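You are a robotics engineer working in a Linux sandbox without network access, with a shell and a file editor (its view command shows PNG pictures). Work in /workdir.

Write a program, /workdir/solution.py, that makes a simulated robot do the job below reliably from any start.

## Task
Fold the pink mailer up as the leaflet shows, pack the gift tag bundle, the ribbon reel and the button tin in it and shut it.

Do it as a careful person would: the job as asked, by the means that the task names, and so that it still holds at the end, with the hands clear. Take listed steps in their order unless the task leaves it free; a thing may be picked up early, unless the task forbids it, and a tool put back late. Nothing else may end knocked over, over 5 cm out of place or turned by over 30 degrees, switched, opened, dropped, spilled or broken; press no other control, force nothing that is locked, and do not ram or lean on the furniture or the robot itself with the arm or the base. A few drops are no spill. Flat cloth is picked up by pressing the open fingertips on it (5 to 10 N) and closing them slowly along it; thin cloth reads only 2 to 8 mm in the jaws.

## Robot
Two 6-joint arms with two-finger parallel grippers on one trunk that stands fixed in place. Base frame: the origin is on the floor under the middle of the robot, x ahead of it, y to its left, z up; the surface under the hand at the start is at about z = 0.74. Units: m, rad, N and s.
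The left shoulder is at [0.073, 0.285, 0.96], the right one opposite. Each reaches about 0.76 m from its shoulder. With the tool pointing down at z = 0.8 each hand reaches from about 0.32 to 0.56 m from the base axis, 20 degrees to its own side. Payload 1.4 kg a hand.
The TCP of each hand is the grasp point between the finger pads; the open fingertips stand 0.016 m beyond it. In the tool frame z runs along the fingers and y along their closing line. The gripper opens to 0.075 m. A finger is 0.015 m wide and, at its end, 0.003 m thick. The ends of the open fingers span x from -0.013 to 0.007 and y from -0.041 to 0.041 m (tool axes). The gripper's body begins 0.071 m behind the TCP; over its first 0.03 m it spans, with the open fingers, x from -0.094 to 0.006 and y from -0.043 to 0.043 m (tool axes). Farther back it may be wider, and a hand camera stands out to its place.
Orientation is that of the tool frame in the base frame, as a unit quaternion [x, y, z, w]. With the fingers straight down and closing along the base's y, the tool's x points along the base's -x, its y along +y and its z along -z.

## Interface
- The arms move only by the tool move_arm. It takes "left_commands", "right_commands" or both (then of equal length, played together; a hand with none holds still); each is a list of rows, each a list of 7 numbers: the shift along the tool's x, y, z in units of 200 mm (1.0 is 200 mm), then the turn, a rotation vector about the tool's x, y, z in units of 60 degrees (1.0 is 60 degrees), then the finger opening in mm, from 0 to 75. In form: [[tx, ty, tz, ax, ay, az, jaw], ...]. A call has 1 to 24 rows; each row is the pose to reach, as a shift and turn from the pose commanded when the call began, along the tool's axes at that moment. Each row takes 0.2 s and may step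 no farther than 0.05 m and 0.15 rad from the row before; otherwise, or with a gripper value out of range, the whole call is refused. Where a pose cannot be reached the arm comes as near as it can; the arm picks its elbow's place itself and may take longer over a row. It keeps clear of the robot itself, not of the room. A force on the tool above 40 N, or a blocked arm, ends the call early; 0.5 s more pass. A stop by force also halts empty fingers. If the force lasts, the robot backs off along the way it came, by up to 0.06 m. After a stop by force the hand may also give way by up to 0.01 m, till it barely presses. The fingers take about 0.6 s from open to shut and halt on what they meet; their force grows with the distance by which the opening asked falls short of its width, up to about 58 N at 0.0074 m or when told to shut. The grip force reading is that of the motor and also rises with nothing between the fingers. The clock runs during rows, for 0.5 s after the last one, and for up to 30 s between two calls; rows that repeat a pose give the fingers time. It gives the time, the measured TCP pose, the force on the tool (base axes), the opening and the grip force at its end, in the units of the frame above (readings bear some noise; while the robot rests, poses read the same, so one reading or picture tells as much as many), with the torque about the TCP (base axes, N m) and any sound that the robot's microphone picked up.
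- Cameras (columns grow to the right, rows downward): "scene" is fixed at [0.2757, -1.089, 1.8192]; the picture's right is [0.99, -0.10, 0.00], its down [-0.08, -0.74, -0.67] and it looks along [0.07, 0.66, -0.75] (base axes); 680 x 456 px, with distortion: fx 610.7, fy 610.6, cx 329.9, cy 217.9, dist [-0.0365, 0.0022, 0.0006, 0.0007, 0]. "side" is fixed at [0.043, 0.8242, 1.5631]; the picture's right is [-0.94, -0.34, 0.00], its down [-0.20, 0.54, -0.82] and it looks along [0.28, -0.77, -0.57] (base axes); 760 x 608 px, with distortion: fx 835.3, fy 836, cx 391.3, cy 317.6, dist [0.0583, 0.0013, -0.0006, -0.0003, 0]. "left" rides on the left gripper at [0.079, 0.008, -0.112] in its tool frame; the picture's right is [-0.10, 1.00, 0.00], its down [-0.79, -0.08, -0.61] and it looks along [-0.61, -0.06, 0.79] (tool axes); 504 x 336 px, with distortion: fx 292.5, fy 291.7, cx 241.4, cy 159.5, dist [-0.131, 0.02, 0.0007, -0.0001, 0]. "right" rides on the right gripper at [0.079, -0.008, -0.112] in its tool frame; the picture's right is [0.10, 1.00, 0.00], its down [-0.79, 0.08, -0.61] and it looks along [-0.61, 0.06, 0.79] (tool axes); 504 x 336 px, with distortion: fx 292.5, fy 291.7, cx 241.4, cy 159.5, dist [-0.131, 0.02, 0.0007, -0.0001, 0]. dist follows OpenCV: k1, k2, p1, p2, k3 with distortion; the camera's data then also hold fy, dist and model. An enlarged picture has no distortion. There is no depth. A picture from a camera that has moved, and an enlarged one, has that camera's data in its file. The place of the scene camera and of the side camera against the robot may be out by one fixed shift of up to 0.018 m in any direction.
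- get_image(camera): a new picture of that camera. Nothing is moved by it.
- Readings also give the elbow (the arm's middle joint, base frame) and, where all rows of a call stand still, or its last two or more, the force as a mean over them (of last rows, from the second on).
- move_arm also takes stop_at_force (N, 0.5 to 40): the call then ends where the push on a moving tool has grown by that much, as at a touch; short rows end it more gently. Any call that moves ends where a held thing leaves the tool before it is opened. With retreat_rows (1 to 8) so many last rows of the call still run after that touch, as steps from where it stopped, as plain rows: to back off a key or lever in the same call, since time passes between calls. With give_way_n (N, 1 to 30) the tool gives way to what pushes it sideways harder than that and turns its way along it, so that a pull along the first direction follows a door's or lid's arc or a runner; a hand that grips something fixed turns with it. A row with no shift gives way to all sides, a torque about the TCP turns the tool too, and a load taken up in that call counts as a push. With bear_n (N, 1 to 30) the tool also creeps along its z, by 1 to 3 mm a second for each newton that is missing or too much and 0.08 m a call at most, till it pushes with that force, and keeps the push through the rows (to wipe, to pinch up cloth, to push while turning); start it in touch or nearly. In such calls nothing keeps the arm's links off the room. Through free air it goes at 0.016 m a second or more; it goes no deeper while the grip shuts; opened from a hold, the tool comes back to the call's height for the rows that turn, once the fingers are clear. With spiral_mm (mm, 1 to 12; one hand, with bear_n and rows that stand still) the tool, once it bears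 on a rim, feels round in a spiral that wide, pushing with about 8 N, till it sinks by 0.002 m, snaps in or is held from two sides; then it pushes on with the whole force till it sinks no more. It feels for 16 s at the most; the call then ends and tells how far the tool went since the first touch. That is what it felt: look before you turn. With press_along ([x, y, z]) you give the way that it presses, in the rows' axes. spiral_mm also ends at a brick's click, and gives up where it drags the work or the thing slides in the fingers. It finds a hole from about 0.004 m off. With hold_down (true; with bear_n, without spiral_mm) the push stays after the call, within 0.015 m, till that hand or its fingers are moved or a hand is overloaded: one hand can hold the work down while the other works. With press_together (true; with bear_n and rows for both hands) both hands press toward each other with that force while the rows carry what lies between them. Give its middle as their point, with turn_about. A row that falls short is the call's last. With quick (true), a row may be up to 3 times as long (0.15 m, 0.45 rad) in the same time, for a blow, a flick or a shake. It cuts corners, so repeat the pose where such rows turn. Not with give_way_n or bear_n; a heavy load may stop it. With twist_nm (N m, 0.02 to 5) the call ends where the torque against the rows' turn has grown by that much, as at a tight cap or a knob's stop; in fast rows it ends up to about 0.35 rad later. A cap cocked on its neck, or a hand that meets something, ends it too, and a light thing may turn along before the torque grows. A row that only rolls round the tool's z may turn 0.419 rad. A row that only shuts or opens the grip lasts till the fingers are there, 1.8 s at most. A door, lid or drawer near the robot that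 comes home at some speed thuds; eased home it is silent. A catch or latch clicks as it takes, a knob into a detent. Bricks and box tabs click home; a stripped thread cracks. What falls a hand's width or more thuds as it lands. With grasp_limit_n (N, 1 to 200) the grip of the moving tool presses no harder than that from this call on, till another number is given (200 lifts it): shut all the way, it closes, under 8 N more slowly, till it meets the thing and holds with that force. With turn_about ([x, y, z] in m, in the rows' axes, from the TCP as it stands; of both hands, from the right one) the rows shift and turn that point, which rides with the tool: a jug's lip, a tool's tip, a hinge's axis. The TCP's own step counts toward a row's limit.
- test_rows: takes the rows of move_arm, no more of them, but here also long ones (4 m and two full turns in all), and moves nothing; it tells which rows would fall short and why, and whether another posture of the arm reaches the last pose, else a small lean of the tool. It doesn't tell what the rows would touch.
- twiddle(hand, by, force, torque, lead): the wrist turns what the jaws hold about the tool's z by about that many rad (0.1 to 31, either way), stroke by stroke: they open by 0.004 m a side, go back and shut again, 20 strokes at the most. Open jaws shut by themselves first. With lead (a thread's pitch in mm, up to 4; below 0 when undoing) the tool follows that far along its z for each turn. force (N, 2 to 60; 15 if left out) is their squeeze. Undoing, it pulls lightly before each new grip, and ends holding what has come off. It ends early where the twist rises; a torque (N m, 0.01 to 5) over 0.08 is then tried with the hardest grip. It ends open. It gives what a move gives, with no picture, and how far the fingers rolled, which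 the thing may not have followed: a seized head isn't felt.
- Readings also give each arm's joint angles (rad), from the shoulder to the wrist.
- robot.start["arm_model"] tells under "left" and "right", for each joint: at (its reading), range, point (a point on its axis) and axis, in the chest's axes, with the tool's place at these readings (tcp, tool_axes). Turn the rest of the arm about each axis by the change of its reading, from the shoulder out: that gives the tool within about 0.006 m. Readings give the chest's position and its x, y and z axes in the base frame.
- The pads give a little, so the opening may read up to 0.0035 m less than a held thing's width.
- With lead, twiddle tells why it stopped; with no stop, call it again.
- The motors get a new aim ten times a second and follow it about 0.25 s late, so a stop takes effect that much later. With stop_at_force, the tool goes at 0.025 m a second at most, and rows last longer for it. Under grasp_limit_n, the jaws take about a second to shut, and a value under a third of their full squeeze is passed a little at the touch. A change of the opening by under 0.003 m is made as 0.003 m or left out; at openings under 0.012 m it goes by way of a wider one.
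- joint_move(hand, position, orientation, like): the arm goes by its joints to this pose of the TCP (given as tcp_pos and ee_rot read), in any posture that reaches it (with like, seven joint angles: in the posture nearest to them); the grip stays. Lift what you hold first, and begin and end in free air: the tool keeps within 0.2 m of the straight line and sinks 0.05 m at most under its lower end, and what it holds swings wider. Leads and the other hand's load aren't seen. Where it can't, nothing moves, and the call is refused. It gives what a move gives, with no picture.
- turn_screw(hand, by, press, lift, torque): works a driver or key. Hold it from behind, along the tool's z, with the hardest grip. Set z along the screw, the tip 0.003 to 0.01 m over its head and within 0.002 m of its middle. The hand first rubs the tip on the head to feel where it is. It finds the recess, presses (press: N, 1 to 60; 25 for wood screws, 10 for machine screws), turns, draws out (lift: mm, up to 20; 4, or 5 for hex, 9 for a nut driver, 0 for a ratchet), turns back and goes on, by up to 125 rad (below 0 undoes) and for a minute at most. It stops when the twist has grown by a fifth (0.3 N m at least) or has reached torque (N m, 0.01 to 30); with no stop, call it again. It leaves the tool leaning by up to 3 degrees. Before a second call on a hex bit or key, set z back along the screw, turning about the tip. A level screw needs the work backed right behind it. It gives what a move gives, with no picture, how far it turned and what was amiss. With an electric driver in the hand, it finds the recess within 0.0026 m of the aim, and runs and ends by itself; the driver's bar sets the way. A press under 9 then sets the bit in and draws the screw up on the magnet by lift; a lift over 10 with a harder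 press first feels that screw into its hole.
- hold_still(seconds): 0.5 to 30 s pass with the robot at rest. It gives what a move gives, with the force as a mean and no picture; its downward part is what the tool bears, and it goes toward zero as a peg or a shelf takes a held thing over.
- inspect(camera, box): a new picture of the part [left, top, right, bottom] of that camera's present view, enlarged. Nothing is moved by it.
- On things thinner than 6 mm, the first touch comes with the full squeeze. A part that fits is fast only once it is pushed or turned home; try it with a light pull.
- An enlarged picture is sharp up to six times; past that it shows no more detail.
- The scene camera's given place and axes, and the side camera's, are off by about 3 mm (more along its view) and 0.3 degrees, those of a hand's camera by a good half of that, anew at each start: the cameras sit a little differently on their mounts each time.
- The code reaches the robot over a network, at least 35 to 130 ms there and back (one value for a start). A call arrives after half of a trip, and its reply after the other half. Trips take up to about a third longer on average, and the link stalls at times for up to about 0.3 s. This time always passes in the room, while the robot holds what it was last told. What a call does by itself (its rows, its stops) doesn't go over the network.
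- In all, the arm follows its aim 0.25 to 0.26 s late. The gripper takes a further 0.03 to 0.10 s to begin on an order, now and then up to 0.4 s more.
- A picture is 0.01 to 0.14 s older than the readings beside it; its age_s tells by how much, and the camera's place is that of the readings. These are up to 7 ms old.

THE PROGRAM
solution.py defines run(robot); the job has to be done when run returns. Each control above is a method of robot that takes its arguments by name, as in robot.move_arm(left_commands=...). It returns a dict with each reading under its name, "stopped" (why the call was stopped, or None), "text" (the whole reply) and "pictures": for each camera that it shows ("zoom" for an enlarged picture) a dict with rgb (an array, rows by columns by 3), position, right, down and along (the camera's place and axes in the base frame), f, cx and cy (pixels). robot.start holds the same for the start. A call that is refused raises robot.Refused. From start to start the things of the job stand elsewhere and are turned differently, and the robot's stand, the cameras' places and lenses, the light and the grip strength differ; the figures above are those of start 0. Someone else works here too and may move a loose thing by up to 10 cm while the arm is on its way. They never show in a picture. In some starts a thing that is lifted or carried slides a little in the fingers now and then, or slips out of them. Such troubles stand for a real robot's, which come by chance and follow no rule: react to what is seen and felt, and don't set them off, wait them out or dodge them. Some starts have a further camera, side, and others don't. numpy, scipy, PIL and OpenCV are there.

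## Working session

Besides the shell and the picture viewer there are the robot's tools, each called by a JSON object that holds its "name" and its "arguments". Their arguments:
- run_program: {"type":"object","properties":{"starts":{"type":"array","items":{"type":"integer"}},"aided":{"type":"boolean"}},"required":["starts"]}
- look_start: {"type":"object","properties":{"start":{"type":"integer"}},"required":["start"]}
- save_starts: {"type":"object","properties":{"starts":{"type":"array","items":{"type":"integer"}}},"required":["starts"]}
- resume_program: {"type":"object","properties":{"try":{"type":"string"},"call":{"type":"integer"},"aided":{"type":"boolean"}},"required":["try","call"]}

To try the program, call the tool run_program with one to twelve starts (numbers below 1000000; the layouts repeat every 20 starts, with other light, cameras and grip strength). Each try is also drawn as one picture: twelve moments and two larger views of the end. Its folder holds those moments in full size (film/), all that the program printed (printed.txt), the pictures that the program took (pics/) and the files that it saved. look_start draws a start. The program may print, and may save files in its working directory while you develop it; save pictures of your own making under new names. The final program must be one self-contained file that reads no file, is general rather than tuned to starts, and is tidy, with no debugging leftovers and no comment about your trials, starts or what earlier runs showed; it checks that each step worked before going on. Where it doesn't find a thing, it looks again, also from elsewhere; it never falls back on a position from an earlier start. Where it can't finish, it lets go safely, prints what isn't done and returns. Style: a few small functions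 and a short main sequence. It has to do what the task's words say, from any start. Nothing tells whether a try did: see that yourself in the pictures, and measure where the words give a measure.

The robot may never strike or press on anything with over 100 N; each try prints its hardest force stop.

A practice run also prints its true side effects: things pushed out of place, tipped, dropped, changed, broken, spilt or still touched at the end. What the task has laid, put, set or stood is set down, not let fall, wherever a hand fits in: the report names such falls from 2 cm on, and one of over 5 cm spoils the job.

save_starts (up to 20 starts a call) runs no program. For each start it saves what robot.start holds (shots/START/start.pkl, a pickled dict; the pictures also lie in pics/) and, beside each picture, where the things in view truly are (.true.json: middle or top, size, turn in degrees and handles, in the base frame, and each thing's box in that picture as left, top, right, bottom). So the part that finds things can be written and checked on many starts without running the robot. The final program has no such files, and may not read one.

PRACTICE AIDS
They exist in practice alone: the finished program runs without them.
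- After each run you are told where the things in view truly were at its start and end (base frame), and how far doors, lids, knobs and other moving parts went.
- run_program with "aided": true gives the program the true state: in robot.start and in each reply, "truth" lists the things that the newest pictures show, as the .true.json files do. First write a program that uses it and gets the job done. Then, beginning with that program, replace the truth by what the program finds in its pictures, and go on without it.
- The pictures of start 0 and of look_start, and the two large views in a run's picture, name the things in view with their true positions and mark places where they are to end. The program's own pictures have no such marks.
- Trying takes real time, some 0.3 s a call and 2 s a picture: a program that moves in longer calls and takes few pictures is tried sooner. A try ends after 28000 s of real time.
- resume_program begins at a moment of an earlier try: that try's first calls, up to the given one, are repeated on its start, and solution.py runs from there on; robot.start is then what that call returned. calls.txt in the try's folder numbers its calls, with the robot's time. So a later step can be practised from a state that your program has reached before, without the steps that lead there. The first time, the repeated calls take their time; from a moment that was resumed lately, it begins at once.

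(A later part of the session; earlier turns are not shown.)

```bash
cd /workdir/dev; cat vis.py dbg.py x1.py mk.sh
```

```text
TABLE = 0.74
HIDDEN = -0.125


def within(outline, p):
    """Which of the points p lie inside a polygon."""
    a = np.array(outline) / 1000
    b = np.roll(a, -1, 0)
    y = p[:, 1:2]
    x = a[:, 0] + (y - a[:, 1]) * (b[:, 0] - a[:, 0]) / (b[:, 1] - a[:, 1] + 1e-12)
    return (((a[:, 1] > y) != (b[:, 1] > y)) & (p[:, :1] < x)).sum(1) % 2 == 1


def rim(outline, step=0.004):
    """Points along a polygon and their outward normals."""
    corners = np.array(outline) / 1000
    P, N = [], []
    for a, b in zip(corners, np.roll(corners, -1, 0)):
        n = int(np.linalg.norm(b - a) / step)
        P += [a + (b - a) * (i + 0.5) / n for i in range(n)]
        N += [unit([(b - a)[1], (a - b)[0]])] * n if n else []
    P, N = np.array(P), np.array(N)
    N[within(outline, P + 1e-4 * N)] *= -1
    return np.c_[P, 0 * P[:, 0]], np.c_[N, 0 * N[:, 0]]


def make_rims():
    """Per panel: rim points, their normals, and which of them lie on a crease."""
    rims = {}
    for name, panel in PANELS.items():
        P, N = rim(panel[3])
        crease = np.any([within(other[3], P + 0.0005 * N) for other in PANELS.values()], 0)
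        rims[name] = P, N, crease
    return rims


RIMS = make_rims()


def hangs_on(name, hinge):
    return name is not None and (name == hinge or hangs_on(PANELS[name][0], hinge))


def first_hit(eye, P, F):
    """How far along the rays from eye to P (1 at P) the nearest panel lies."""
    best = np.full(len(P), np.inf)
    for name, T in F.items():
        e, p = app(inv(T), eye), app(inv(T), P)
        t = (e[2] - CARD / 2) / (e[2] - p[:, 2] + 1e-12)
        hit = (t > 0) & within(PANELS[name][3], e + t[:, None] * (p - e))
        best[hit] = np.minimum(best[hit], t[hit])
    return best


def edges_seen(eye, B, angles):
    """The card's edges that show from eye: panel, place, normal, and whether more card lies behind them."""
    F = {name: B @ T for name, T in frames(angles).items()}
    parts = []
    for name, T in F.items():
        P, N, crease = RIMS[name]
        e = app(inv(T), eye)
        P = P + Z * CARD * (e[2] > 0)
        square = np.abs(e[2] - P[:, 2]) > 0.12 * np.linalg.norm(e - P, axis=1)
        parts.append((np.full(len(P), name, object), app(T, P), N @ T[:3, :3].T, np.cross(Z, N) @ T[:3, :3].T, crease, square))
    names, P, N, along, crease, square = (np.concatenate(x) for x in zip(*parts))
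    far = np.linalg.norm(P - eye, axis=1)
    across = np.cross(along, P - eye)
    shown = (first_hit(eye, P - 0.002 * N, F) - 1) * far > -0.004
    N = across * (np.sign((across * N).sum(1)) / np.linalg.norm(across, axis=1))[:, None]
    beyond = first_hit(eye, P + 0.004 * N, F)
    backed = np.isfinite(beyond)
    keep = square & shown & ~(backed & (crease | ((beyond - 1) * far < 0.008)))
    return names[keep], P[keep], N[keep], backed[keep]


def redness(rgb):
    f = cv2.GaussianBlur(rgb.astype(np.float32), (0, 0), 0.7)
    return f[..., 0] - f[..., 1]


def pink(rgb):
    """Where a picture shows the mailer's colour."""
    r, g, b = np.moveaxis(cv2.GaussianBlur(rgb.astype(np.float32), (0, 0), 1.0), -1, 0)
    return (r - g > 0.12 * r + 4) & (r - g < 0.5 * r) & (b - g > -0.3 * (r - g)) & (b < r)


def carried(cam, T):
    """The camera after the rigid motion T."""
    return {**cam, 'position': app(T, cam['position']), **{k: T[:3, :3] @ cam[k] for k in ('right', 'down', 'along')}}


def ahead(cam, P):
    V = P - cam['position']
    return V @ cam['along'] > 0.6 * np.linalg.norm(V, axis=-1)


def sample(image, u):
    u = u.astype(np.float32)
    return cv2.remap(image, u[..., 0], u[..., 1], cv2.INTER_LINEAR, borderValue=np.nan)


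def match_edges(cam, B, angles, reach):
    """Looks across each expected edge for the real one. Per edge point: its panel, its place,
    the direction across it, the shift found (m), whether one was found, and the size of a pixel there."""
    names, P, N, backed = edges_seen(cam['position'], B, angles)
    H, W = cam['red'].shape
    keep = ahead(cam, P) & (np.abs(project(cam, P) - [W / 2, H / 2]) < [W / 2 - 3, H / 2 - 3]).all(1)
    keep &= sample(cam['hint'], project(cam, P - 0.003 * N)[None])[0] != HIDDEN
    if keep.sum() < 5:
        return None
    names, P, N, backed = names[keep], P[keep], N[keep], backed[keep]
    pixel = np.maximum((P - cam['position']) @ cam['along'] / cam['f'], 0.0004)
    s = np.arange(-reach - 0.004, reach + 0.004, 0.0003)
    profile = sample(cam['red'], project(cam, P[:, None] + N[:, None] * s[:, None]))
    k = int(np.clip(np.median(pixel) * 1.5 / 0.0003, 2, 8))
    inner, outer, s = profile[:, :-2 * k], profile[:, 2 * k:], s[k:-k]
    step = np.nan_to_num(np.where(backed[:, None], np.abs(inner - outer), inner - outer) / (np.maximum(inner, outer).clip(0) + 12))
    best = np.argmax(step * (1 - 0.5 * (s / (reach + 0.001)) ** 2).clip(0) * (np.nan_to_num(inner) > 0.3 * cam['level']), 1)
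    near = (np.abs(np.arange(len(s)) - best[:, None]) <= k) * np.nan_to_num(np.abs(inner - outer)) ** 3
    found = step[np.arange(len(P)), best] > np.where(backed, 0.12, 0.25)
    return names, P, N, near @ s / (near.sum(1) + 1e-9), found, pixel


def fit_mailer(cams, B, angles, loose, slack=(0.01, 0.1), reaches=(0.012, 0.008, 0.005, 0.003, 0.002)):
    """Fits the mailer's place and its loose hinges {name: doubt in degrees} to the pictures. Each camera may be off by
    its 'doubt'. Gives the place, the angles, the cameras' corrections and information, and the share of each panel's edge found."""
    hinges = list(loose)
    m = 3 + len(hinges)
    sigma = np.r_[slack[0], slack[0], slack[1], np.radians([loose[h] for h in hinges]),
                  np.concatenate([np.repeat(c['doubt'], 3) for c in cams])]
    x = np.zeros(len(sigma))

    def state():
        return (nudge(np.r_[x[:2], 0, 0, 0, x[2]], B[:3, 3]) @ B,
                {**angles, **{h: angles.get(h, 0) + np.degrees(d) for h, d in zip(hinges, x[3:])}},
                [nudge(x[m + 6 * i:m + 6 * i + 6], c['position']) for i, c in enumerate(cams)])
    for reach in reaches:
        place, now, shifts = state()
        F, rows = frames(now), []
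        for i, (cam, shift) in enumerate(zip(cams, shifts)):
            seen = match_edges(carried(cam, shift), place, now, reach)
            if seen is None:
                continue
            names, P, N, d, found, pixel = seen
            J = np.zeros((len(P), len(x)))
            J[:, :2], J[:, 2] = N[:, :2], np.cross(P - place[:3, 3], N)[:, 2]
            for j, h in enumerate(hinges):
                T, (_, at, out, _) = place @ F[h], PANELS[h]
                moved = np.isin(names, [n for n in PANELS if hangs_on(n, h)])
                J[:, 3 + j] = moved * (np.cross(P - app(T, np.r_[at, 1.5] / 1000), N) @ T[:3, :3] @ np.cross([*out, 0], Z))
            J[:, m + 6 * i:m + 6 * i + 6] = -np.c_[N, np.cross(P - app(shift, cam['position']), N)]
            rows.append((names, J, d + J @ x, found, pixel))
        if not rows:
            return B, angles, shifts, np.diag(sigma ** -2), {}
        names, J, d, found, pixel = (np.concatenate(r) for r in zip(*rows))
        scale = np.maximum(reach / 4, 0.0003 + 0.5 * pixel)
        for _ in range(6):
            w = found / (1 + ((d - J @ x) / scale) ** 2) ** 2 / (2 * scale) ** 2
            info = J.T @ (J * w[:, None]) + np.diag(sigma ** -2)
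            x = np.linalg.solve(info, J.T @ (w * d))
    good = found & (np.abs(d - J @ x) < 2 * scale)
    return (*state(), info, {n: (good[names == n].sum(), (names == n).sum()) for n in set(names)})


def table_map(cam, image, xs, ys, z):
    """The picture laid out on a level plane: rows run along x, columns along y; NaN where it isn't seen."""
    P = np.stack([*np.meshgrid(xs, ys, indexing='ij'), np.full((len(xs), len(ys)), z)], -1)
    return sample(image.astype(np.float32), np.where(ahead(cam, P)[..., None], project(cam, P), -9))


def find_mailer(cams, angles, near=None):
    """The mailer's rough place, by its colour and outline."""
    cell, n = 0.004, 80
    centre, span, turns = ((0.42, 0, TABLE), (0.3, 0.4), np.arange(-180, 180, 4)) if near is None else (
        near[:3, 3], (0.13, 0.13), heading(near) + np.arange(-40, 41, 2))
    xs, ys = (c + np.arange(-s - n * cell, s + n * cell, cell) for c, s in zip(centre, span))
    maps = [np.nan_to_num(table_map(cam, cam['hint'], xs, ys, TABLE)) for cam in cams]
    corners = [app(T, np.c_[PANELS[name][3], [1.5] * len(PANELS[name][3])] / 1000) for name, T in frames(angles).items()]
    best = (-np.inf,)
    for turn in turns:
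        score = 0
        for cam, hints in zip(cams, maps):
            eye, shape = cam['position'] - centre, np.zeros((2 * n + 1, 2 * n + 1), np.float32)
            for P in corners:
                P = P @ rot(Z, turn).T
                shadow = eye + (P - eye) * eye[2] / (eye[2] - P[:, 2:]).clip(0.02)
                cv2.fillPoly(shape, [np.int32((shadow[:, 1::-1] / cell + n) * 16)], 1, shift=4)
            score = score + cv2.matchTemplate(hints, 1.6 * shape - 0.6 * cv2.dilate(shape, np.ones((9, 9))), cv2.TM_CCORR)
        _, value, _, (j, i) = cv2.minMaxLoc(score)
        best = max(best, (value, xs[i + n], ys[j + n], turn))
    return pose([best[1], best[2], TABLE], rot(Z, best[3]))


def prepared(cam, shift, doubt):
    """A picture with its camera at its corrected place, and what the searches need of it."""
    cam = carried({**cam, **{k: np.array(cam[k], float) for k in ('position', 'right', 'down', 'along')}}, shift)
    red, mask = redness(cam['rgb']), pink(cam['rgb'])
    hint = np.where(mask, 1, np.where(cv2.blur(cam['rgb'], (3, 3)).max(2) < 55, HIDDEN, -0.6)).astype(np.float32)
    return {**cam, 'red': red, 'hint': hint, 'level': np.median(red[mask]) if mask.any() else 40, 'doubt': doubt}


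def tally(share, hinge='base'):
    """How many edge points were found on the panels that hang on a hinge, and how many were looked for."""
    return np.sum([(0, 1)] + [counts for name, counts in share.items() if hangs_on(name, hinge)], 0)


# ---------------- dev harness ----------------
import pickle, os, sys, glob, json, time, traceback
np.set_printoptions(suppress=True, linewidth=170, precision=2)
TRUTH={};CLOCK=[0,0]
def log(*a):
    with open('log.txt','a') as f: print('%4d'%CLOCK[1],*a,file=f)
def bp(B): return '(%.1f %.1f %.1f)'%(B[0,3]*1e3,B[1,3]*1e3,heading(B))
def truth_box():
    m=TRUTH.get('pink mailer')
    return pose([*m['centre'][:2],0.74],rot(Z,m['yaw']+90))@pose([-.0513*(1-np.cos(np.radians(m['tilt']))),0,0]) if m else None
def short(n): return ''.join(w[0].upper() if w in('left','right') else w[:2] for w in n.split()[2:] if w not in('wall',))
KEY={'fr':'front','ba':'back','li':'lid','tufl':'flap'}
for t in'LR': KEY.update({t+'frea':'front ear'+t,t+'baea':'back ear'+t,t+'ou':'outer'+t,t+'to':'top'+t,t+'in':'inner'+t,t+'liwi':'wing'+t})
def true_angles():
    o={KEY.get(short(n),n):t['now'] for n,t in TRUTH.items() if 'now' in t and 'mailer' in n}
    if 'pink mailer' in TRUTH: o['base']=TRUTH['pink mailer']['tilt']
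    return o
def abbr(h): return h.replace('front ear','fe').replace('back ear','be').replace('outer','o').replace('inner','i').replace('wing','w').replace('top','t')
def caller(n=2):
    names=[f.name for f in traceback.extract_stack()[:-n] if f.name not in('<lambda>','until','g','w','move','play','_traced','run','<module>','stroke','<listcomp>','<dictcomp>')]
    return '/'.join(names[-2:])
class Count:
    def __init__(s,robot): s.r=robot;s.start=robot.start;s.Refused=robot.Refused
    def __getattr__(s,k):
        f=getattr(s.r,k)
        def g(**kw):
            try: r=f(**kw)
            except s.Refused as e: log('REFUSED',k,e);raise
            CLOCK[1]+=1;CLOCK[0]=r.get('clock',CLOCK[0])
            if k in('get_image','inspect'): TRUTH.update({t['name']:t for t in r.get('truth',[])})
            else:
                s.last=r
                if r.get('stopped'): log('STOP',caller(),r['stopped'][:200 if 'limit' in r['stopped'] else 60])
                for key,v in r.items():
                    if not re.match('left_|right_|clock|chest|text|truth|stopped|pictures|(left|right) joints',key): log('HEARD',caller(),key,str(v)[:80])
            return r
        return g
OWN=('Arm','Rig','Eyes','Job')
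class _P(pickle.Pickler):
    def persistent_id(s,o):
        if isinstance(o,Count): return 'robot'
        if isinstance(o,type) and o.__name__ in OWN: return o.__name__
    def reducer_override(s,o):
        if type(o).__name__ in OWN: return object.__new__,(type(o),),o.__dict__
        return NotImplemented
def state(r): return [r.get('clock',0)/1000]+[x for s in SIDES for x in (*r[s+'_joint angles'],*r[s+'_tcp_pos'])]
STEP=[0]
def keep(job,label=''):
    c=job.rig.robot
    if not hasattr(c.__dict__.get('last'),'get'): return
    name='ck%d_%d'%(STEP[0],CLOCK[1])
    with open(name+'.pkl','wb') as f: _P(f).dump((job,STEP[0],CLOCK[1]))
    json.dump(state({**c.last,'clock':CLOCK[0]}),open(name+'.json','w'));log('CK',name,label,'t=%.0f'%CLOCK[0])
def take(c):
    me=np.array(state(c.start))
    d,f=min((np.abs(np.array(json.load(open(f)))-me).sum(),f) for f in sorted(glob.glob('/workdir/runs/*/ck*.json'))[::-1])
    class U(pickle.Unpickler):
        def persistent_load(s,k): return c if k=='robot' else globals()[k]
    job,STEP[0],CLOCK[1]=U(open(f[:-4]+'pkl','rb')).load();log('RESUMED',f,'%.4f'%d);job.rig.clicks=0
    return job
def hook(cls,name,after):
    f=getattr(cls,name)
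    def w(*a,**k):
        r=f(*a,**k);after(r,*a,**k);return r
    setattr(cls,name,w)
def slim(c): return {**{k:v for k,v in c.items() if k not in('red','hint','rgb')},'jpg':cv2.imencode('.jpg',c['rgb'],[cv2.IMWRITE_JPEG_QUALITY,97,cv2.IMWRITE_JPEG_SAMPLING_FACTOR,0x111111])[1]}
CAMS=[]
def _close(f):
    def w(self,*a):
        TRUTH.clear();CAMS[:]=f(self,*a);return list(CAMS)
    return w
Eyes.close=_close(Eyes.close)
def measured(r,self,B0,angles,before,loose):
    B,ang=r;Bt,at=truth_box(),true_angles();s='look %s %s'%(caller(),bp(B))
    d=inv(B0)@B
    if gap(B0,B)[0]>.004 or abs(heading(d))>1.5: s+=' moved'+bp(d)
    if Bt is not None:
        if not hasattr(self,'gauge'): self.gauge=B@inv(Bt)
        s+=' err'+bp(inv(self.gauge@Bt)@B)
    for h in ang:
        if loose.get(h,0)>2.5 or abs(ang[h]-at.get(h,ang[h]))>6: s+=' %s=%.0f/%s'%(abbr(h),ang[h],'%.0f'%at[h] if h in at else '?')
    log(s)
    with open('look%04d.pkl'%CLOCK[1],'wb') as f: pickle.dump(dict(cams=[slim(c) for c in CAMS],prior=(B0,dict(angles),dict(before),loose),fit=r,Bt=Bt,at=at,gauge=getattr(self,'gauge',None),who=caller(),things={n:TRUTH.get(n) for n in THINGS}),f)
hook(Eyes,'measure',measured)
def aligned(r,self,B):
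    Bt=truth_box()
    if Bt is not None: self.gauge=B@inv(Bt)
    log('align',bp(B),'true',Bt is not None and bp(Bt),{k:(app(T,self.fixed[k]['position'])-self.fixed[k]['position']).__mul__(1000).round().tolist() for k,T in self.shift.items()})
hook(Eyes,'align',aligned)
MIS=[]
hook(Eyes,'calibrate',lambda r,self:MIS.__setitem__(slice(None),r))
hook(Eyes,'survey',lambda r,self,*a:log('survey',len(self.places),np.round(MIS,1),[(np.degrees(a.offset).round(1).tolist(),(a.seat*1000).round().tolist()) for a in self.rig.arms]))
_find=find_thing
SCORE=[];_match=match_thing
def match_thing(*a):
    r=_match(*a);SCORE.append(r[0]);return r
def find_thing(cams,name,*a,**k):
    SCORE.clear()
    T=_find(cams,name,*a,**k);t=TRUTH.get(name)
    if len(cams)==1: pickle.dump(dict(cams=[slim(c) for c in cams],name=name,a=a,k=k,t=t),open('thing%04d.pkl'%CLOCK[1],'wb'))
    log('thing',caller(1).split('/')[0],name.split()[1],'%.2f'%max(SCORE[1::2]),T is not None and bp(T),t and '(%.1f %.1f %.0f) z%.0f'%(t['centre'][0]*1e3,t['centre'][1]*1e3,t.get('yaw',0),t['centre'][2]*1e3-740))
    return T
def where(job,a,label=''):
    B=job.B;f=lambda v:'(%.0f %.0f %.0f)'%tuple(v);log(label,a.tag,f(app(inv(B),a.tip()[:3,3])*1000),'e'+f(B[:3,:3].T@(a.tip()-a.goal)[:3,3]*1000),'F'+f(B[:3,:3].T@a.force),'w%.1f'%a.width)
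hook(Bench,'pinch',lambda r,self,arm,*a:where(self,arm,'pinched '+caller()))
def _pre(cls,name):
    f=getattr(cls,name)
    def w(self,*a,**k):
        keep(self,name);return f(self,*a,**k)
    setattr(cls,name,w)
for cls,name in((Walls,'fold_back'),(Tray,'fold_side'),(Lid,'fold_wing'),(Lid,'lower_lid')): _pre(cls,name)
UNTIL=[99];TRACE=set();JOB=[]
def _traced(r,self,commands,*a,**k):
    names={f.name:f.lineno for f in traceback.extract_stack()}
    for n in TRACE&set(names):
        for arm in commands:
            if arm is not JOB[0].holder and not {'stand_by','step_aside','lay'}&set(names): where(JOB[0],arm,'~%s:%d'%(n,names[n]))
    for n in set(SNAP)&set(names) if not {'stand_by','settle'}&set(names) else []: snap(JOB[0],n,[h+a.tag*(h in('wing','outer','top','inner')) for a in list(commands)[:1] for h in SNAP[n]])
SNAP={}
hook(Rig,'play',_traced)
def run(robot):
    c=Count(robot);t0=time.time()
    job=take(c) if robot.start.get('clock',0)>1 else Job(c)
    steps=job.steps();end='done';JOB.append(job)
    try:
        while STEP[0]<min(len(steps),UNTIL[0]):
            keep(job,steps[STEP[0]][0]);steps[STEP[0]][1]();STEP[0]+=1
        keep(job,'end')
    except (Failed,robot.Refused) as e:
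        end='FAILED %s @ %s'%(e,'/'.join(f.name for f in traceback.extract_tb(e.__traceback__)[1:] if f.name not in('<lambda>','until','w')))
    except Exception: end='CRASH '+traceback.format_exc()[-500:]
    TRUTH.clear()
    for k in job.eyes.fixed: c.get_image(camera=k)
    log(end,'t=%.0f real=%.0f'%(CLOCK[0],time.time()-t0),' '.join('%s=%.0f'%(abbr(h),v) for h,v in true_angles().items()))
    print(end[:200])
def snap(job,label,hinges=(),cam=None):
    TRUTH.clear()
    if isinstance(cam,Arm): job.eyes.hand(cam)
    else: job.eyes.zooms(job.B,job.angles)
    at,Bt=true_angles(),truth_box()
    log('snap',label,' '.join('%s=%.0f'%(abbr(h),at.get(h,np.nan)) for h in hinges),Bt is not None and bp(inv(job.B)@job.eyes.gauge@Bt))
TRACE|={'flip','stow','shove','fold_side','fold_wing','fold_flap','lower_lid'}
SNAP.update(roll=('outer','top','inner'),lower_lid=('lid','flap'))
#!/bin/bash
# dev build: mk.sh [extra.py ...]; final build: mk.sh final
cd /workdir/dev
if [ "$1" = final ]; then cat core.py box.py vis.py items.py cal.py job.py main.py > /workdir/solution.py
else cat core.py box.py vis.py items.py cal.py job.py main.py dbg.py "$@" > /workdir/solution.py; fi
```

```bash
cd /workdir/runs; ls 073_start20 | head -20; grep -n "pack the things" 073_start20/log.txt; awk '/pack the things/{f=1} f' 073_start20/log.txt | cut -c1-170 | head -120
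```

```text
calls.txt
ck1_74.json
ck1_74.pkl
ck2_188.json
ck2_188.pkl
ck2_216.json
ck2_216.pkl
ck3_234.json
ck3_234.pkl
ck4_302.json
ck4_302.pkl
ck4_366.json
ck4_366.pkl
ck5_404.json
ck5_404.pkl
film
film.png
log.txt
look0043.pkl
look0053.pkl
161: 404 CK ck5_404 pack the things t=523
 404 CK ck5_404 pack the things t=523
 411 look pack/look (423.2 -0.8 0.3) err(0.8 0.9 0.6) tR=90/82 iR=90/98
 416 thing find tag 0.88 (329.0 332.0 -96.0) (331.0 325.0 -95) z8
 416 thing find reel 0.86 (460.0 -369.0 0.0) (456.0 -371.0 135) z8
 416 thing find tin 0.91 (433.0 -525.0 0.0) (429.0 -527.0 -59) z8
 417 ~stow:1398 L (-107 304 49) e(-11 1 -1) F(1 1 3) w61.1
 418 thing sight tag 0.89 (336.0 324.0 -96.0) (331.0 325.0 -95) z8
 419 ~stow:1402 L (-87 327 36) e(-2 2 2) F(-1 -1 3) w61.1
 420 ~stow:1403 L (-83 326 34) e(2 1 0) F(-1 0 2) w61.1
 421 ~stow:1403 L (-90 326 34) e(-4 1 -0) F(-1 0 1) w61.1
 422 ~stow:1404 L (-83 325 6) e(2 -0 2) F(1 -1 2) w61.1
 423 ~stow:1405 L (-82 325 5) e(3 -1 1) F(0 1 4) w45.1
 424 ~stow:1406 L (-82 325 5) e(3 -1 1) F(0 0 4) w36.2
 425 ~stow:1408 L (5 -1 87) e(3 -1 1) F(-6 5 -0) w36.2
 426 ~stow:1410 L (-1 2 86) e(-3 2 -1) F(4 -5 -1) w36.2
 427 ~stow:1410 L (2 1 87) e(-0 1 0) F(4 -4 0) w36.2
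 428 ~stow:1411 L (4 -3 10) e(2 -3 4) F(1 0 2) w36.2
 429 ~stow:1412 L (4 -3 11) e(2 -3 4) F(1 -3 1) w46.1
 430 ~stow:1413 L (-38 1 100) e(-0 1 -2) F(6 -6 -2) w46.1
 431 ~stow:1414 L (-38 7 119) e(-2 -3 -1) F(-9 6 -1) w46.1
 432 thing stow tag 0.66 (432.2 -0.8 180.0) (429.0 -2.0 -180) z11
 437 look stow/look (423.1 -0.4 0.3) err(0.7 1.4 0.7) tR=90/82 iR=90/98
 442 thing find reel 0.86 (460.0 -369.0 0.0) (456.0 -371.0 135) z8
 442 thing find tin 0.91 (433.0 -525.0 0.0) (429.0 -527.0 -59) z8
 443 ~stow:1398 R (9 -367 53) e(-7 2 -2) F(0 -0 3) w70.4
 444 thing sight reel 0.74 (467.0 -371.0 0.0) (469.0 -366.0 135) z8
 445 ~stow:1402 R (43 -371 35) e(1 0 1) F(-6 1 0) w70.4
 446 ~stow:1404 R (43 -371 5) e(1 -0 1) F(1 0 4) w70.4
 447 ~stow:1405 R (44 -372 4) e(2 -1 -0) F(-3 0 3) w58.4
 448 ~stow:1406 R (44 -371 4) e(2 -0 -0) F(-0 -0 4) w0.0
 449 ~stow:1412 R (44 -371 4) e(2 -0 -0) F(-1 1 3) w59.4
 450 ~stow:1413 R (1 -369 98) e(-1 2 -1) F(7 -0 -2) w59.4
 451 ~stow:1414 R (-39 42 119) e(-3 6 -1) F(-9 -7 -2) w59.4
 452 thing stow reel 0.17 False (517.0 -344.0 142) z8
 457 look stow/look (423.8 5.8 1.5) moved(0.7 6.1 1.2) err(0.4 0.6 0.9) tR=90/82 iR=90/98
 462 thing find reel 0.86 (520.0 -342.0 0.0) (517.0 -344.0 142) z8
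 462 thing find tin 0.91 (433.0 -525.0 0.0) (429.0 -527.0 -59) z8
 463 ~stow:1398 R (56 -345 50) e(-12 4 -6) F(1 1 2) w70.4
 464 thing sight reel 0.72 (521.0 -347.0 0.0) (517.0 -344.0 142) z8
 465 ~stow:1402 R (88 -358 35) e(0 -3 1) F(-8 1 1) w70.4
 466 ~stow:1403 R (90 -356 35) e(2 -1 1) F(-8 1 1) w70.4
 467 ~stow:1403 R (84 -355 33) e(-4 0 -1) F(1 1 1) w70.4
 468 ~stow:1404 R (90 -356 4) e(2 -1 0) F(1 -1 4) w70.4
 469 ~stow:1405 R (91 -357 4) e(3 -1 0) F(0 0 3) w58.4
 470 ~stow:1406 R (91 -356 4) e(3 -1 0) F(-1 1 5) w49.0
 471 ~stow:1408 R (-1 54 86) e(-3 1 -0) F(-10 -8 -2) w49.0
 472 ~stow:1410 R (1 51 85) e(-1 -2 -2) F(-7 -6 0) w49.0
 473 ~stow:1410 R (7 56 89) e(5 3 3) F(-7 -7 -1) w49.0
 474 ~stow:1411 R (22 66 34) e(20 20 28) F(8 6 5) w49.0
 475 ~stow:1412 R (23 66 35) e(21 20 29) F(8 5 4) w58.9
 476 ~stow:1413 R (-37 51 101) e(1 4 -1) F(8 7 0) w58.9
 477 ~stow:1414 R (-37 37 120) e(-1 1 0) F(-9 -9 -2) w58.9
 478 thing stow reel 0.38 False (442.0 65.0 -127) z8
 491 look stow/look (315.0 116.2 39.3) moved(-105.8 113.2 37.7) err(-11.5 -17.9 14.6) base=0/13 tR=90/82 iR=90/98
 496 thing find reel 0.79 (441.0 61.0 0.0) (442.0 65.0 -127) z8
 496 thing find tin 0.91 (433.0 -525.0 0.0) (429.0 -527.0 -59) z8
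 497 ~stow:1397 L (66 -98 58) e(7 16 -12) F(0 -0 2) w70.1
 497 ~shove:1324 L (66 -98 58) e(7 16 -12) F(0 -0 2) w70.1
 498 thing sight reel 0.24 False (449.0 63.0 -115) z8
 503 thing find reel 0.61 False (449.0 63.0 -115) z8
 503 thing find tin 0.91 (433.0 -525.0 0.0) (429.0 -527.0 -59) z8
 504 ~stow:1390 L (222 253 230) e(-1 4 -0) F(-8 -0 -4) w70.1
 504 ~stow:1390 R (-345 -447 230) e(1 1 0) F(-3 7 -3) w69.9
 508 thing find reel 0.57 False (449.0 63.0 -115) z8
 509 ~stow:1390 L (51 41 231) e(-1 1 1) F(-4 6 -4) w70.1
 509 ~stow:1390 R (-175 -235 231) e(1 4 1) F(-6 2 -4) w69.9
 513 thing find reel 0.58 False (449.0 63.0 -115) z8
 514 ~stow:1390 L (130 134 231) e(2 1 1) F(5 -5 3) w70.1
 514 ~stow:1390 R (-250 -333 229) e(2 -2 -1) F(6 -5 2) w69.9
 518 thing find reel 0.61 False (449.0 63.0 -115) z8
 519 ~stow:1390 L (287 329 233) e(1 3 3) F(-7 -0 -3) w70.1
 519 ~stow:1390 R (-409 -531 229) e(1 -5 -1) F(-2 7 -3) w69.9
 523 thing find reel 0.58 False (449.0 63.0 -115) z8
 524 ~stow:1390 L (123 133 231) e(-5 1 1) F(-5 5 -3) w70.1
 524 ~stow:1390 R (-250 -328 229) e(1 4 -1) F(-4 4 -3) w69.9
 526 FAILED the ribbon reel is not in sight @ pack/stow/find t=649 real=1132 feR=89 tL=90 oL=90 iL=90 oR=90 iR=98 tR=82 wL=-8 front=90 wR=1 lid=0 base=78
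```

```bash
cd /workdir/runs; awk '/pack the things/{f=1} f' 073_start29/log.txt | cut -c1-170 | head -90; ls 073_start29/film; ls 073_start29/*.png
```

```text
 415 CK ck5_415 pack the things t=549
 422 look pack/look (434.2 -2.4 -0.9) err(1.0 0.0 0.3)
 427 thing find tag 0.89 (571.0 422.0 -75.0) (577.0 423.0 -75) z8
 427 thing find reel 0.76 (407.0 -313.0 0.0) (416.0 -313.0 -14) z8
 427 thing find tin 0.88 (500.0 -329.0 0.0) (510.0 -323.0 -154) z8
 428 ~stow:1398 L (118 455 40) e(-3 -1 -10) F(-11 -7 -1) w61.1
 429 thing sight tag 0.71 (592.0 405.0 -81.0) (577.0 423.0 -75) z8
 430 ~stow:1401 L (120 454 143) e(-2 -1 13) F(6 3 2) w61.1
 435 thing find tag 0.89 (571.0 422.0 -75.0) (577.0 423.0 -75) z8
 435 thing find reel 0.76 (407.0 -313.0 0.0) (416.0 -313.0 -14) z8
 435 thing find tin 0.88 (501.0 -327.0 0.0) (510.0 -323.0 -154) z8
 436 ~stow:1398 L (119 455 46) e(-2 -1 -4) F(-11 -7 -1) w61.1
 437 thing sight tag 0.92 (579.0 422.0 -75.0) (577.0 423.0 -75) z8
 438 ~stow:1402 L (142 427 35) e(4 -0 1) F(-9 -5 0) w61.1
 439 ~stow:1403 L (111 417 2) e(-27 -9 -32) F(11 4 -2) w61.1
 440 ~stow:1403 L (147 430 45) e(9 3 11) F(8 2 -2) w61.1
 441 STOP pack/stow stopped in row 5 (left hand): the force on the tool passed its limit at 40 N (the readings are from after the stop); the commanded pose is now the mea
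 441 HEARD pack/stow stops so far 1, the hardest at 40 N
 442 HEARD pack/back_off stops so far 1, the hardest at 40 N
 443 HEARD pack/back_off stops so far 1, the hardest at 40 N
 444 HEARD pack/back_off stops so far 1, the hardest at 40 N
 445 HEARD pack/back_off stops so far 1, the hardest at 40 N
 446 HEARD pack/back_off stops so far 1, the hardest at 40 N
 447 HEARD pack/back_off stops so far 1, the hardest at 40 N
 448 HEARD pack/stand_by stops so far 1, the hardest at 40 N
 460 look pack/look (433.6 -2.1 -0.8) err(0.4 0.3 0.4) front=92/? back=90/? lid=-0/? flap=-2/-0 wL=-9/-8 wR=0/1
 461 HEARD find/step_aside stops so far 1, the hardest at 40 N
 465 thing find tag 0.89 (563.0 420.0 -78.0) (569.0 422.0 -77) z8
 465 thing find reel 0.76 (407.0 -313.0 0.0) (416.0 -313.0 -14) z8
 465 thing find tin 0.88 (499.0 -329.0 0.0) (510.0 -323.0 -154) z8
 466 HEARD stow/sight stops so far 1, the hardest at 40 N
 466 ~stow:1398 L (138 395 50) e(8 0 -1) F(-13 -1 -3) w61.1
 467 thing sight tag 0.57 (584.0 454.0 138.0) (569.0 422.0 -77) z8
 468 HEARD pack/stow stops so far 1, the hardest at 40 N
 468 ~stow:1401 L (129 393 138) e(-1 -1 8) F(14 -1 1) w61.1
 469 HEARD find/step_aside stops so far 1, the hardest at 40 N
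 473 thing find tag 0.89 (563.0 420.0 -78.0) (569.0 422.0 -77) z8
 473 thing find reel 0.76 (407.0 -313.0 0.0) (416.0 -313.0 -14) z8
 473 thing find tin 0.87 (501.0 -327.0 0.0) (510.0 -323.0 -154) z8
 474 HEARD stow/sight stops so far 1, the hardest at 40 N
 474 ~stow:1398 L (135 395 45) e(5 1 -5) F(-9 -0 0) w61.1
 475 thing sight tag 0.77 (579.0 439.0 99.0) (569.0 422.0 -77) z8
 476 HEARD pack/stow stops so far 1, the hardest at 40 N
 476 ~stow:1402 L (154 454 38) e(15 10 4) F(-12 -2 1) w61.1
 477 HEARD stow/settle stops so far 1, the hardest at 40 N
 477 ~stow:1403 L (126 447 6) e(-13 4 -28) F(0 1 -2) w61.1
 478 HEARD stow/settle stops so far 1, the hardest at 40 N
 478 ~stow:1403 L (134 444 21) e(-5 0 -13) F(-24 -1 -6) w61.1
 479 HEARD pack/stow stops so far 1, the hardest at 40 N
 479 ~stow:1404 L (140 448 -1) e(1 5 -5) F(8 -1 3) w61.1
 480 HEARD stow/jaws stops so far 1, the hardest at 40 N
 480 ~stow:1405 L (140 448 4) e(2 5 0) F(3 -2 4) w45.0
 481 HEARD stow/jaws stops so far 1, the hardest at 40 N
 481 ~stow:1406 L (138 448 4) e(-1 5 -0) F(-5 -2 3) w36.1
 482 HEARD pack/stow stops so far 1, the hardest at 40 N
 482 ~stow:1408 L (10 1 86) e(8 1 -0) F(-7 6 2) w36.1
 483 HEARD stow/settle stops so far 1, the hardest at 40 N
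 483 ~stow:1410 L (8 -1 88) e(6 -1 1) F(7 -5 1) w36.1
 484 HEARD stow/settle stops so far 1, the hardest at 40 N
 484 ~stow:1410 L (6 -1 87) e(4 -1 1) F(7 -6 0) w36.1
 485 HEARD pack/stow stops so far 1, the hardest at 40 N
 485 ~stow:1411 L (16 6 8) e(14 6 1) F(0 1 2) w36.1
 486 HEARD stow/jaws stops so far 1, the hardest at 40 N
 486 ~stow:1412 L (16 6 8) e(14 6 1) F(1 -1 1) w46.3
 487 HEARD pack/stow heard thud
 487 HEARD pack/stow stops so far 1, the hardest at 40 N
 487 ~stow:1413 L (-34 4 94) e(4 5 -7) F(6 -6 -2) w46.3
 488 HEARD pack/stow stops so far 1, the hardest at 40 N
 488 ~stow:1414 L (-31 10 117) e(5 -0 -3) F(-8 6 -1) w46.3
 489 thing stow tag 0.62 (434.6 8.9 180.0) (443.0 6.0 179) z8
 490 HEARD stow/stand_by stops so far 1, the hardest at 40 N
 502 look stow/look (303.6 -132.1 -16.8) moved(-128.1 -131.9 -16.0) err(350.2 -158.5 -81.6) base=0/124
 503 HEARD find/step_aside stops so far 1, the hardest at 40 N
 507 thing find reel 0.76 (407.0 -313.0 0.0) (416.0 -313.0 -14) z8
 507 thing find tin 0.88 (499.0 -329.0 0.0) (510.0 -323.0 -154) z8
 508 HEARD stow/sight stops so far 1, the hardest at 40 N
 508 ~stow:1398 R (126 -151 56) e(-7 -3 0) F(-0 1 4) w69.9
 509 thing sight reel 0.72 (407.0 -316.0 0.0) (416.0 -313.0 -14) z8
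 510 HEARD pack/stow stops so far 1, the hardest at 40 N
 510 ~stow:1402 R (150 -147 33) e(-3 -0 -1) F(-5 -0 1) w69.9
 511 HEARD stow/settle stops so far 1, the hardest at 40 N
 511 ~stow:1403 R (156 -145 36) e(4 2 2) F(-5 -1 0) w69.9
 512 HEARD stow/settle stops so far 1, the hardest at 40 N
 512 ~stow:1403 R (152 -146 35) e(-0 0 1) F(-4 -1 1) w69.9
 513 HEARD pack/stow stops so far 1, the hardest at 40 N
 513 ~stow:1404 R (156 -145 9) e(3 1 5) F(-0 1 4) w69.9
 514 HEARD stow/jaws stops so far 1, the hardest at 40 N
 514 ~stow:1405 R (156 -145 8) e(4 1 4) F(1 0 4) w58.0
 515 HEARD stow/jaws stops so far 1, the hardest at 40 N
 515 ~stow:1406 R (157 -145 8) e(4 1 4) F(-0 2 5) w48.9
00_0s.png
01_34s.png
02_63s.png
03_109s.png
04_181s.png
05_293s.png
06_420s.png
07_562s.png
08_612s.png
09_682s.png
10_692s.png
11_700s.png
073_start29/film.png
```

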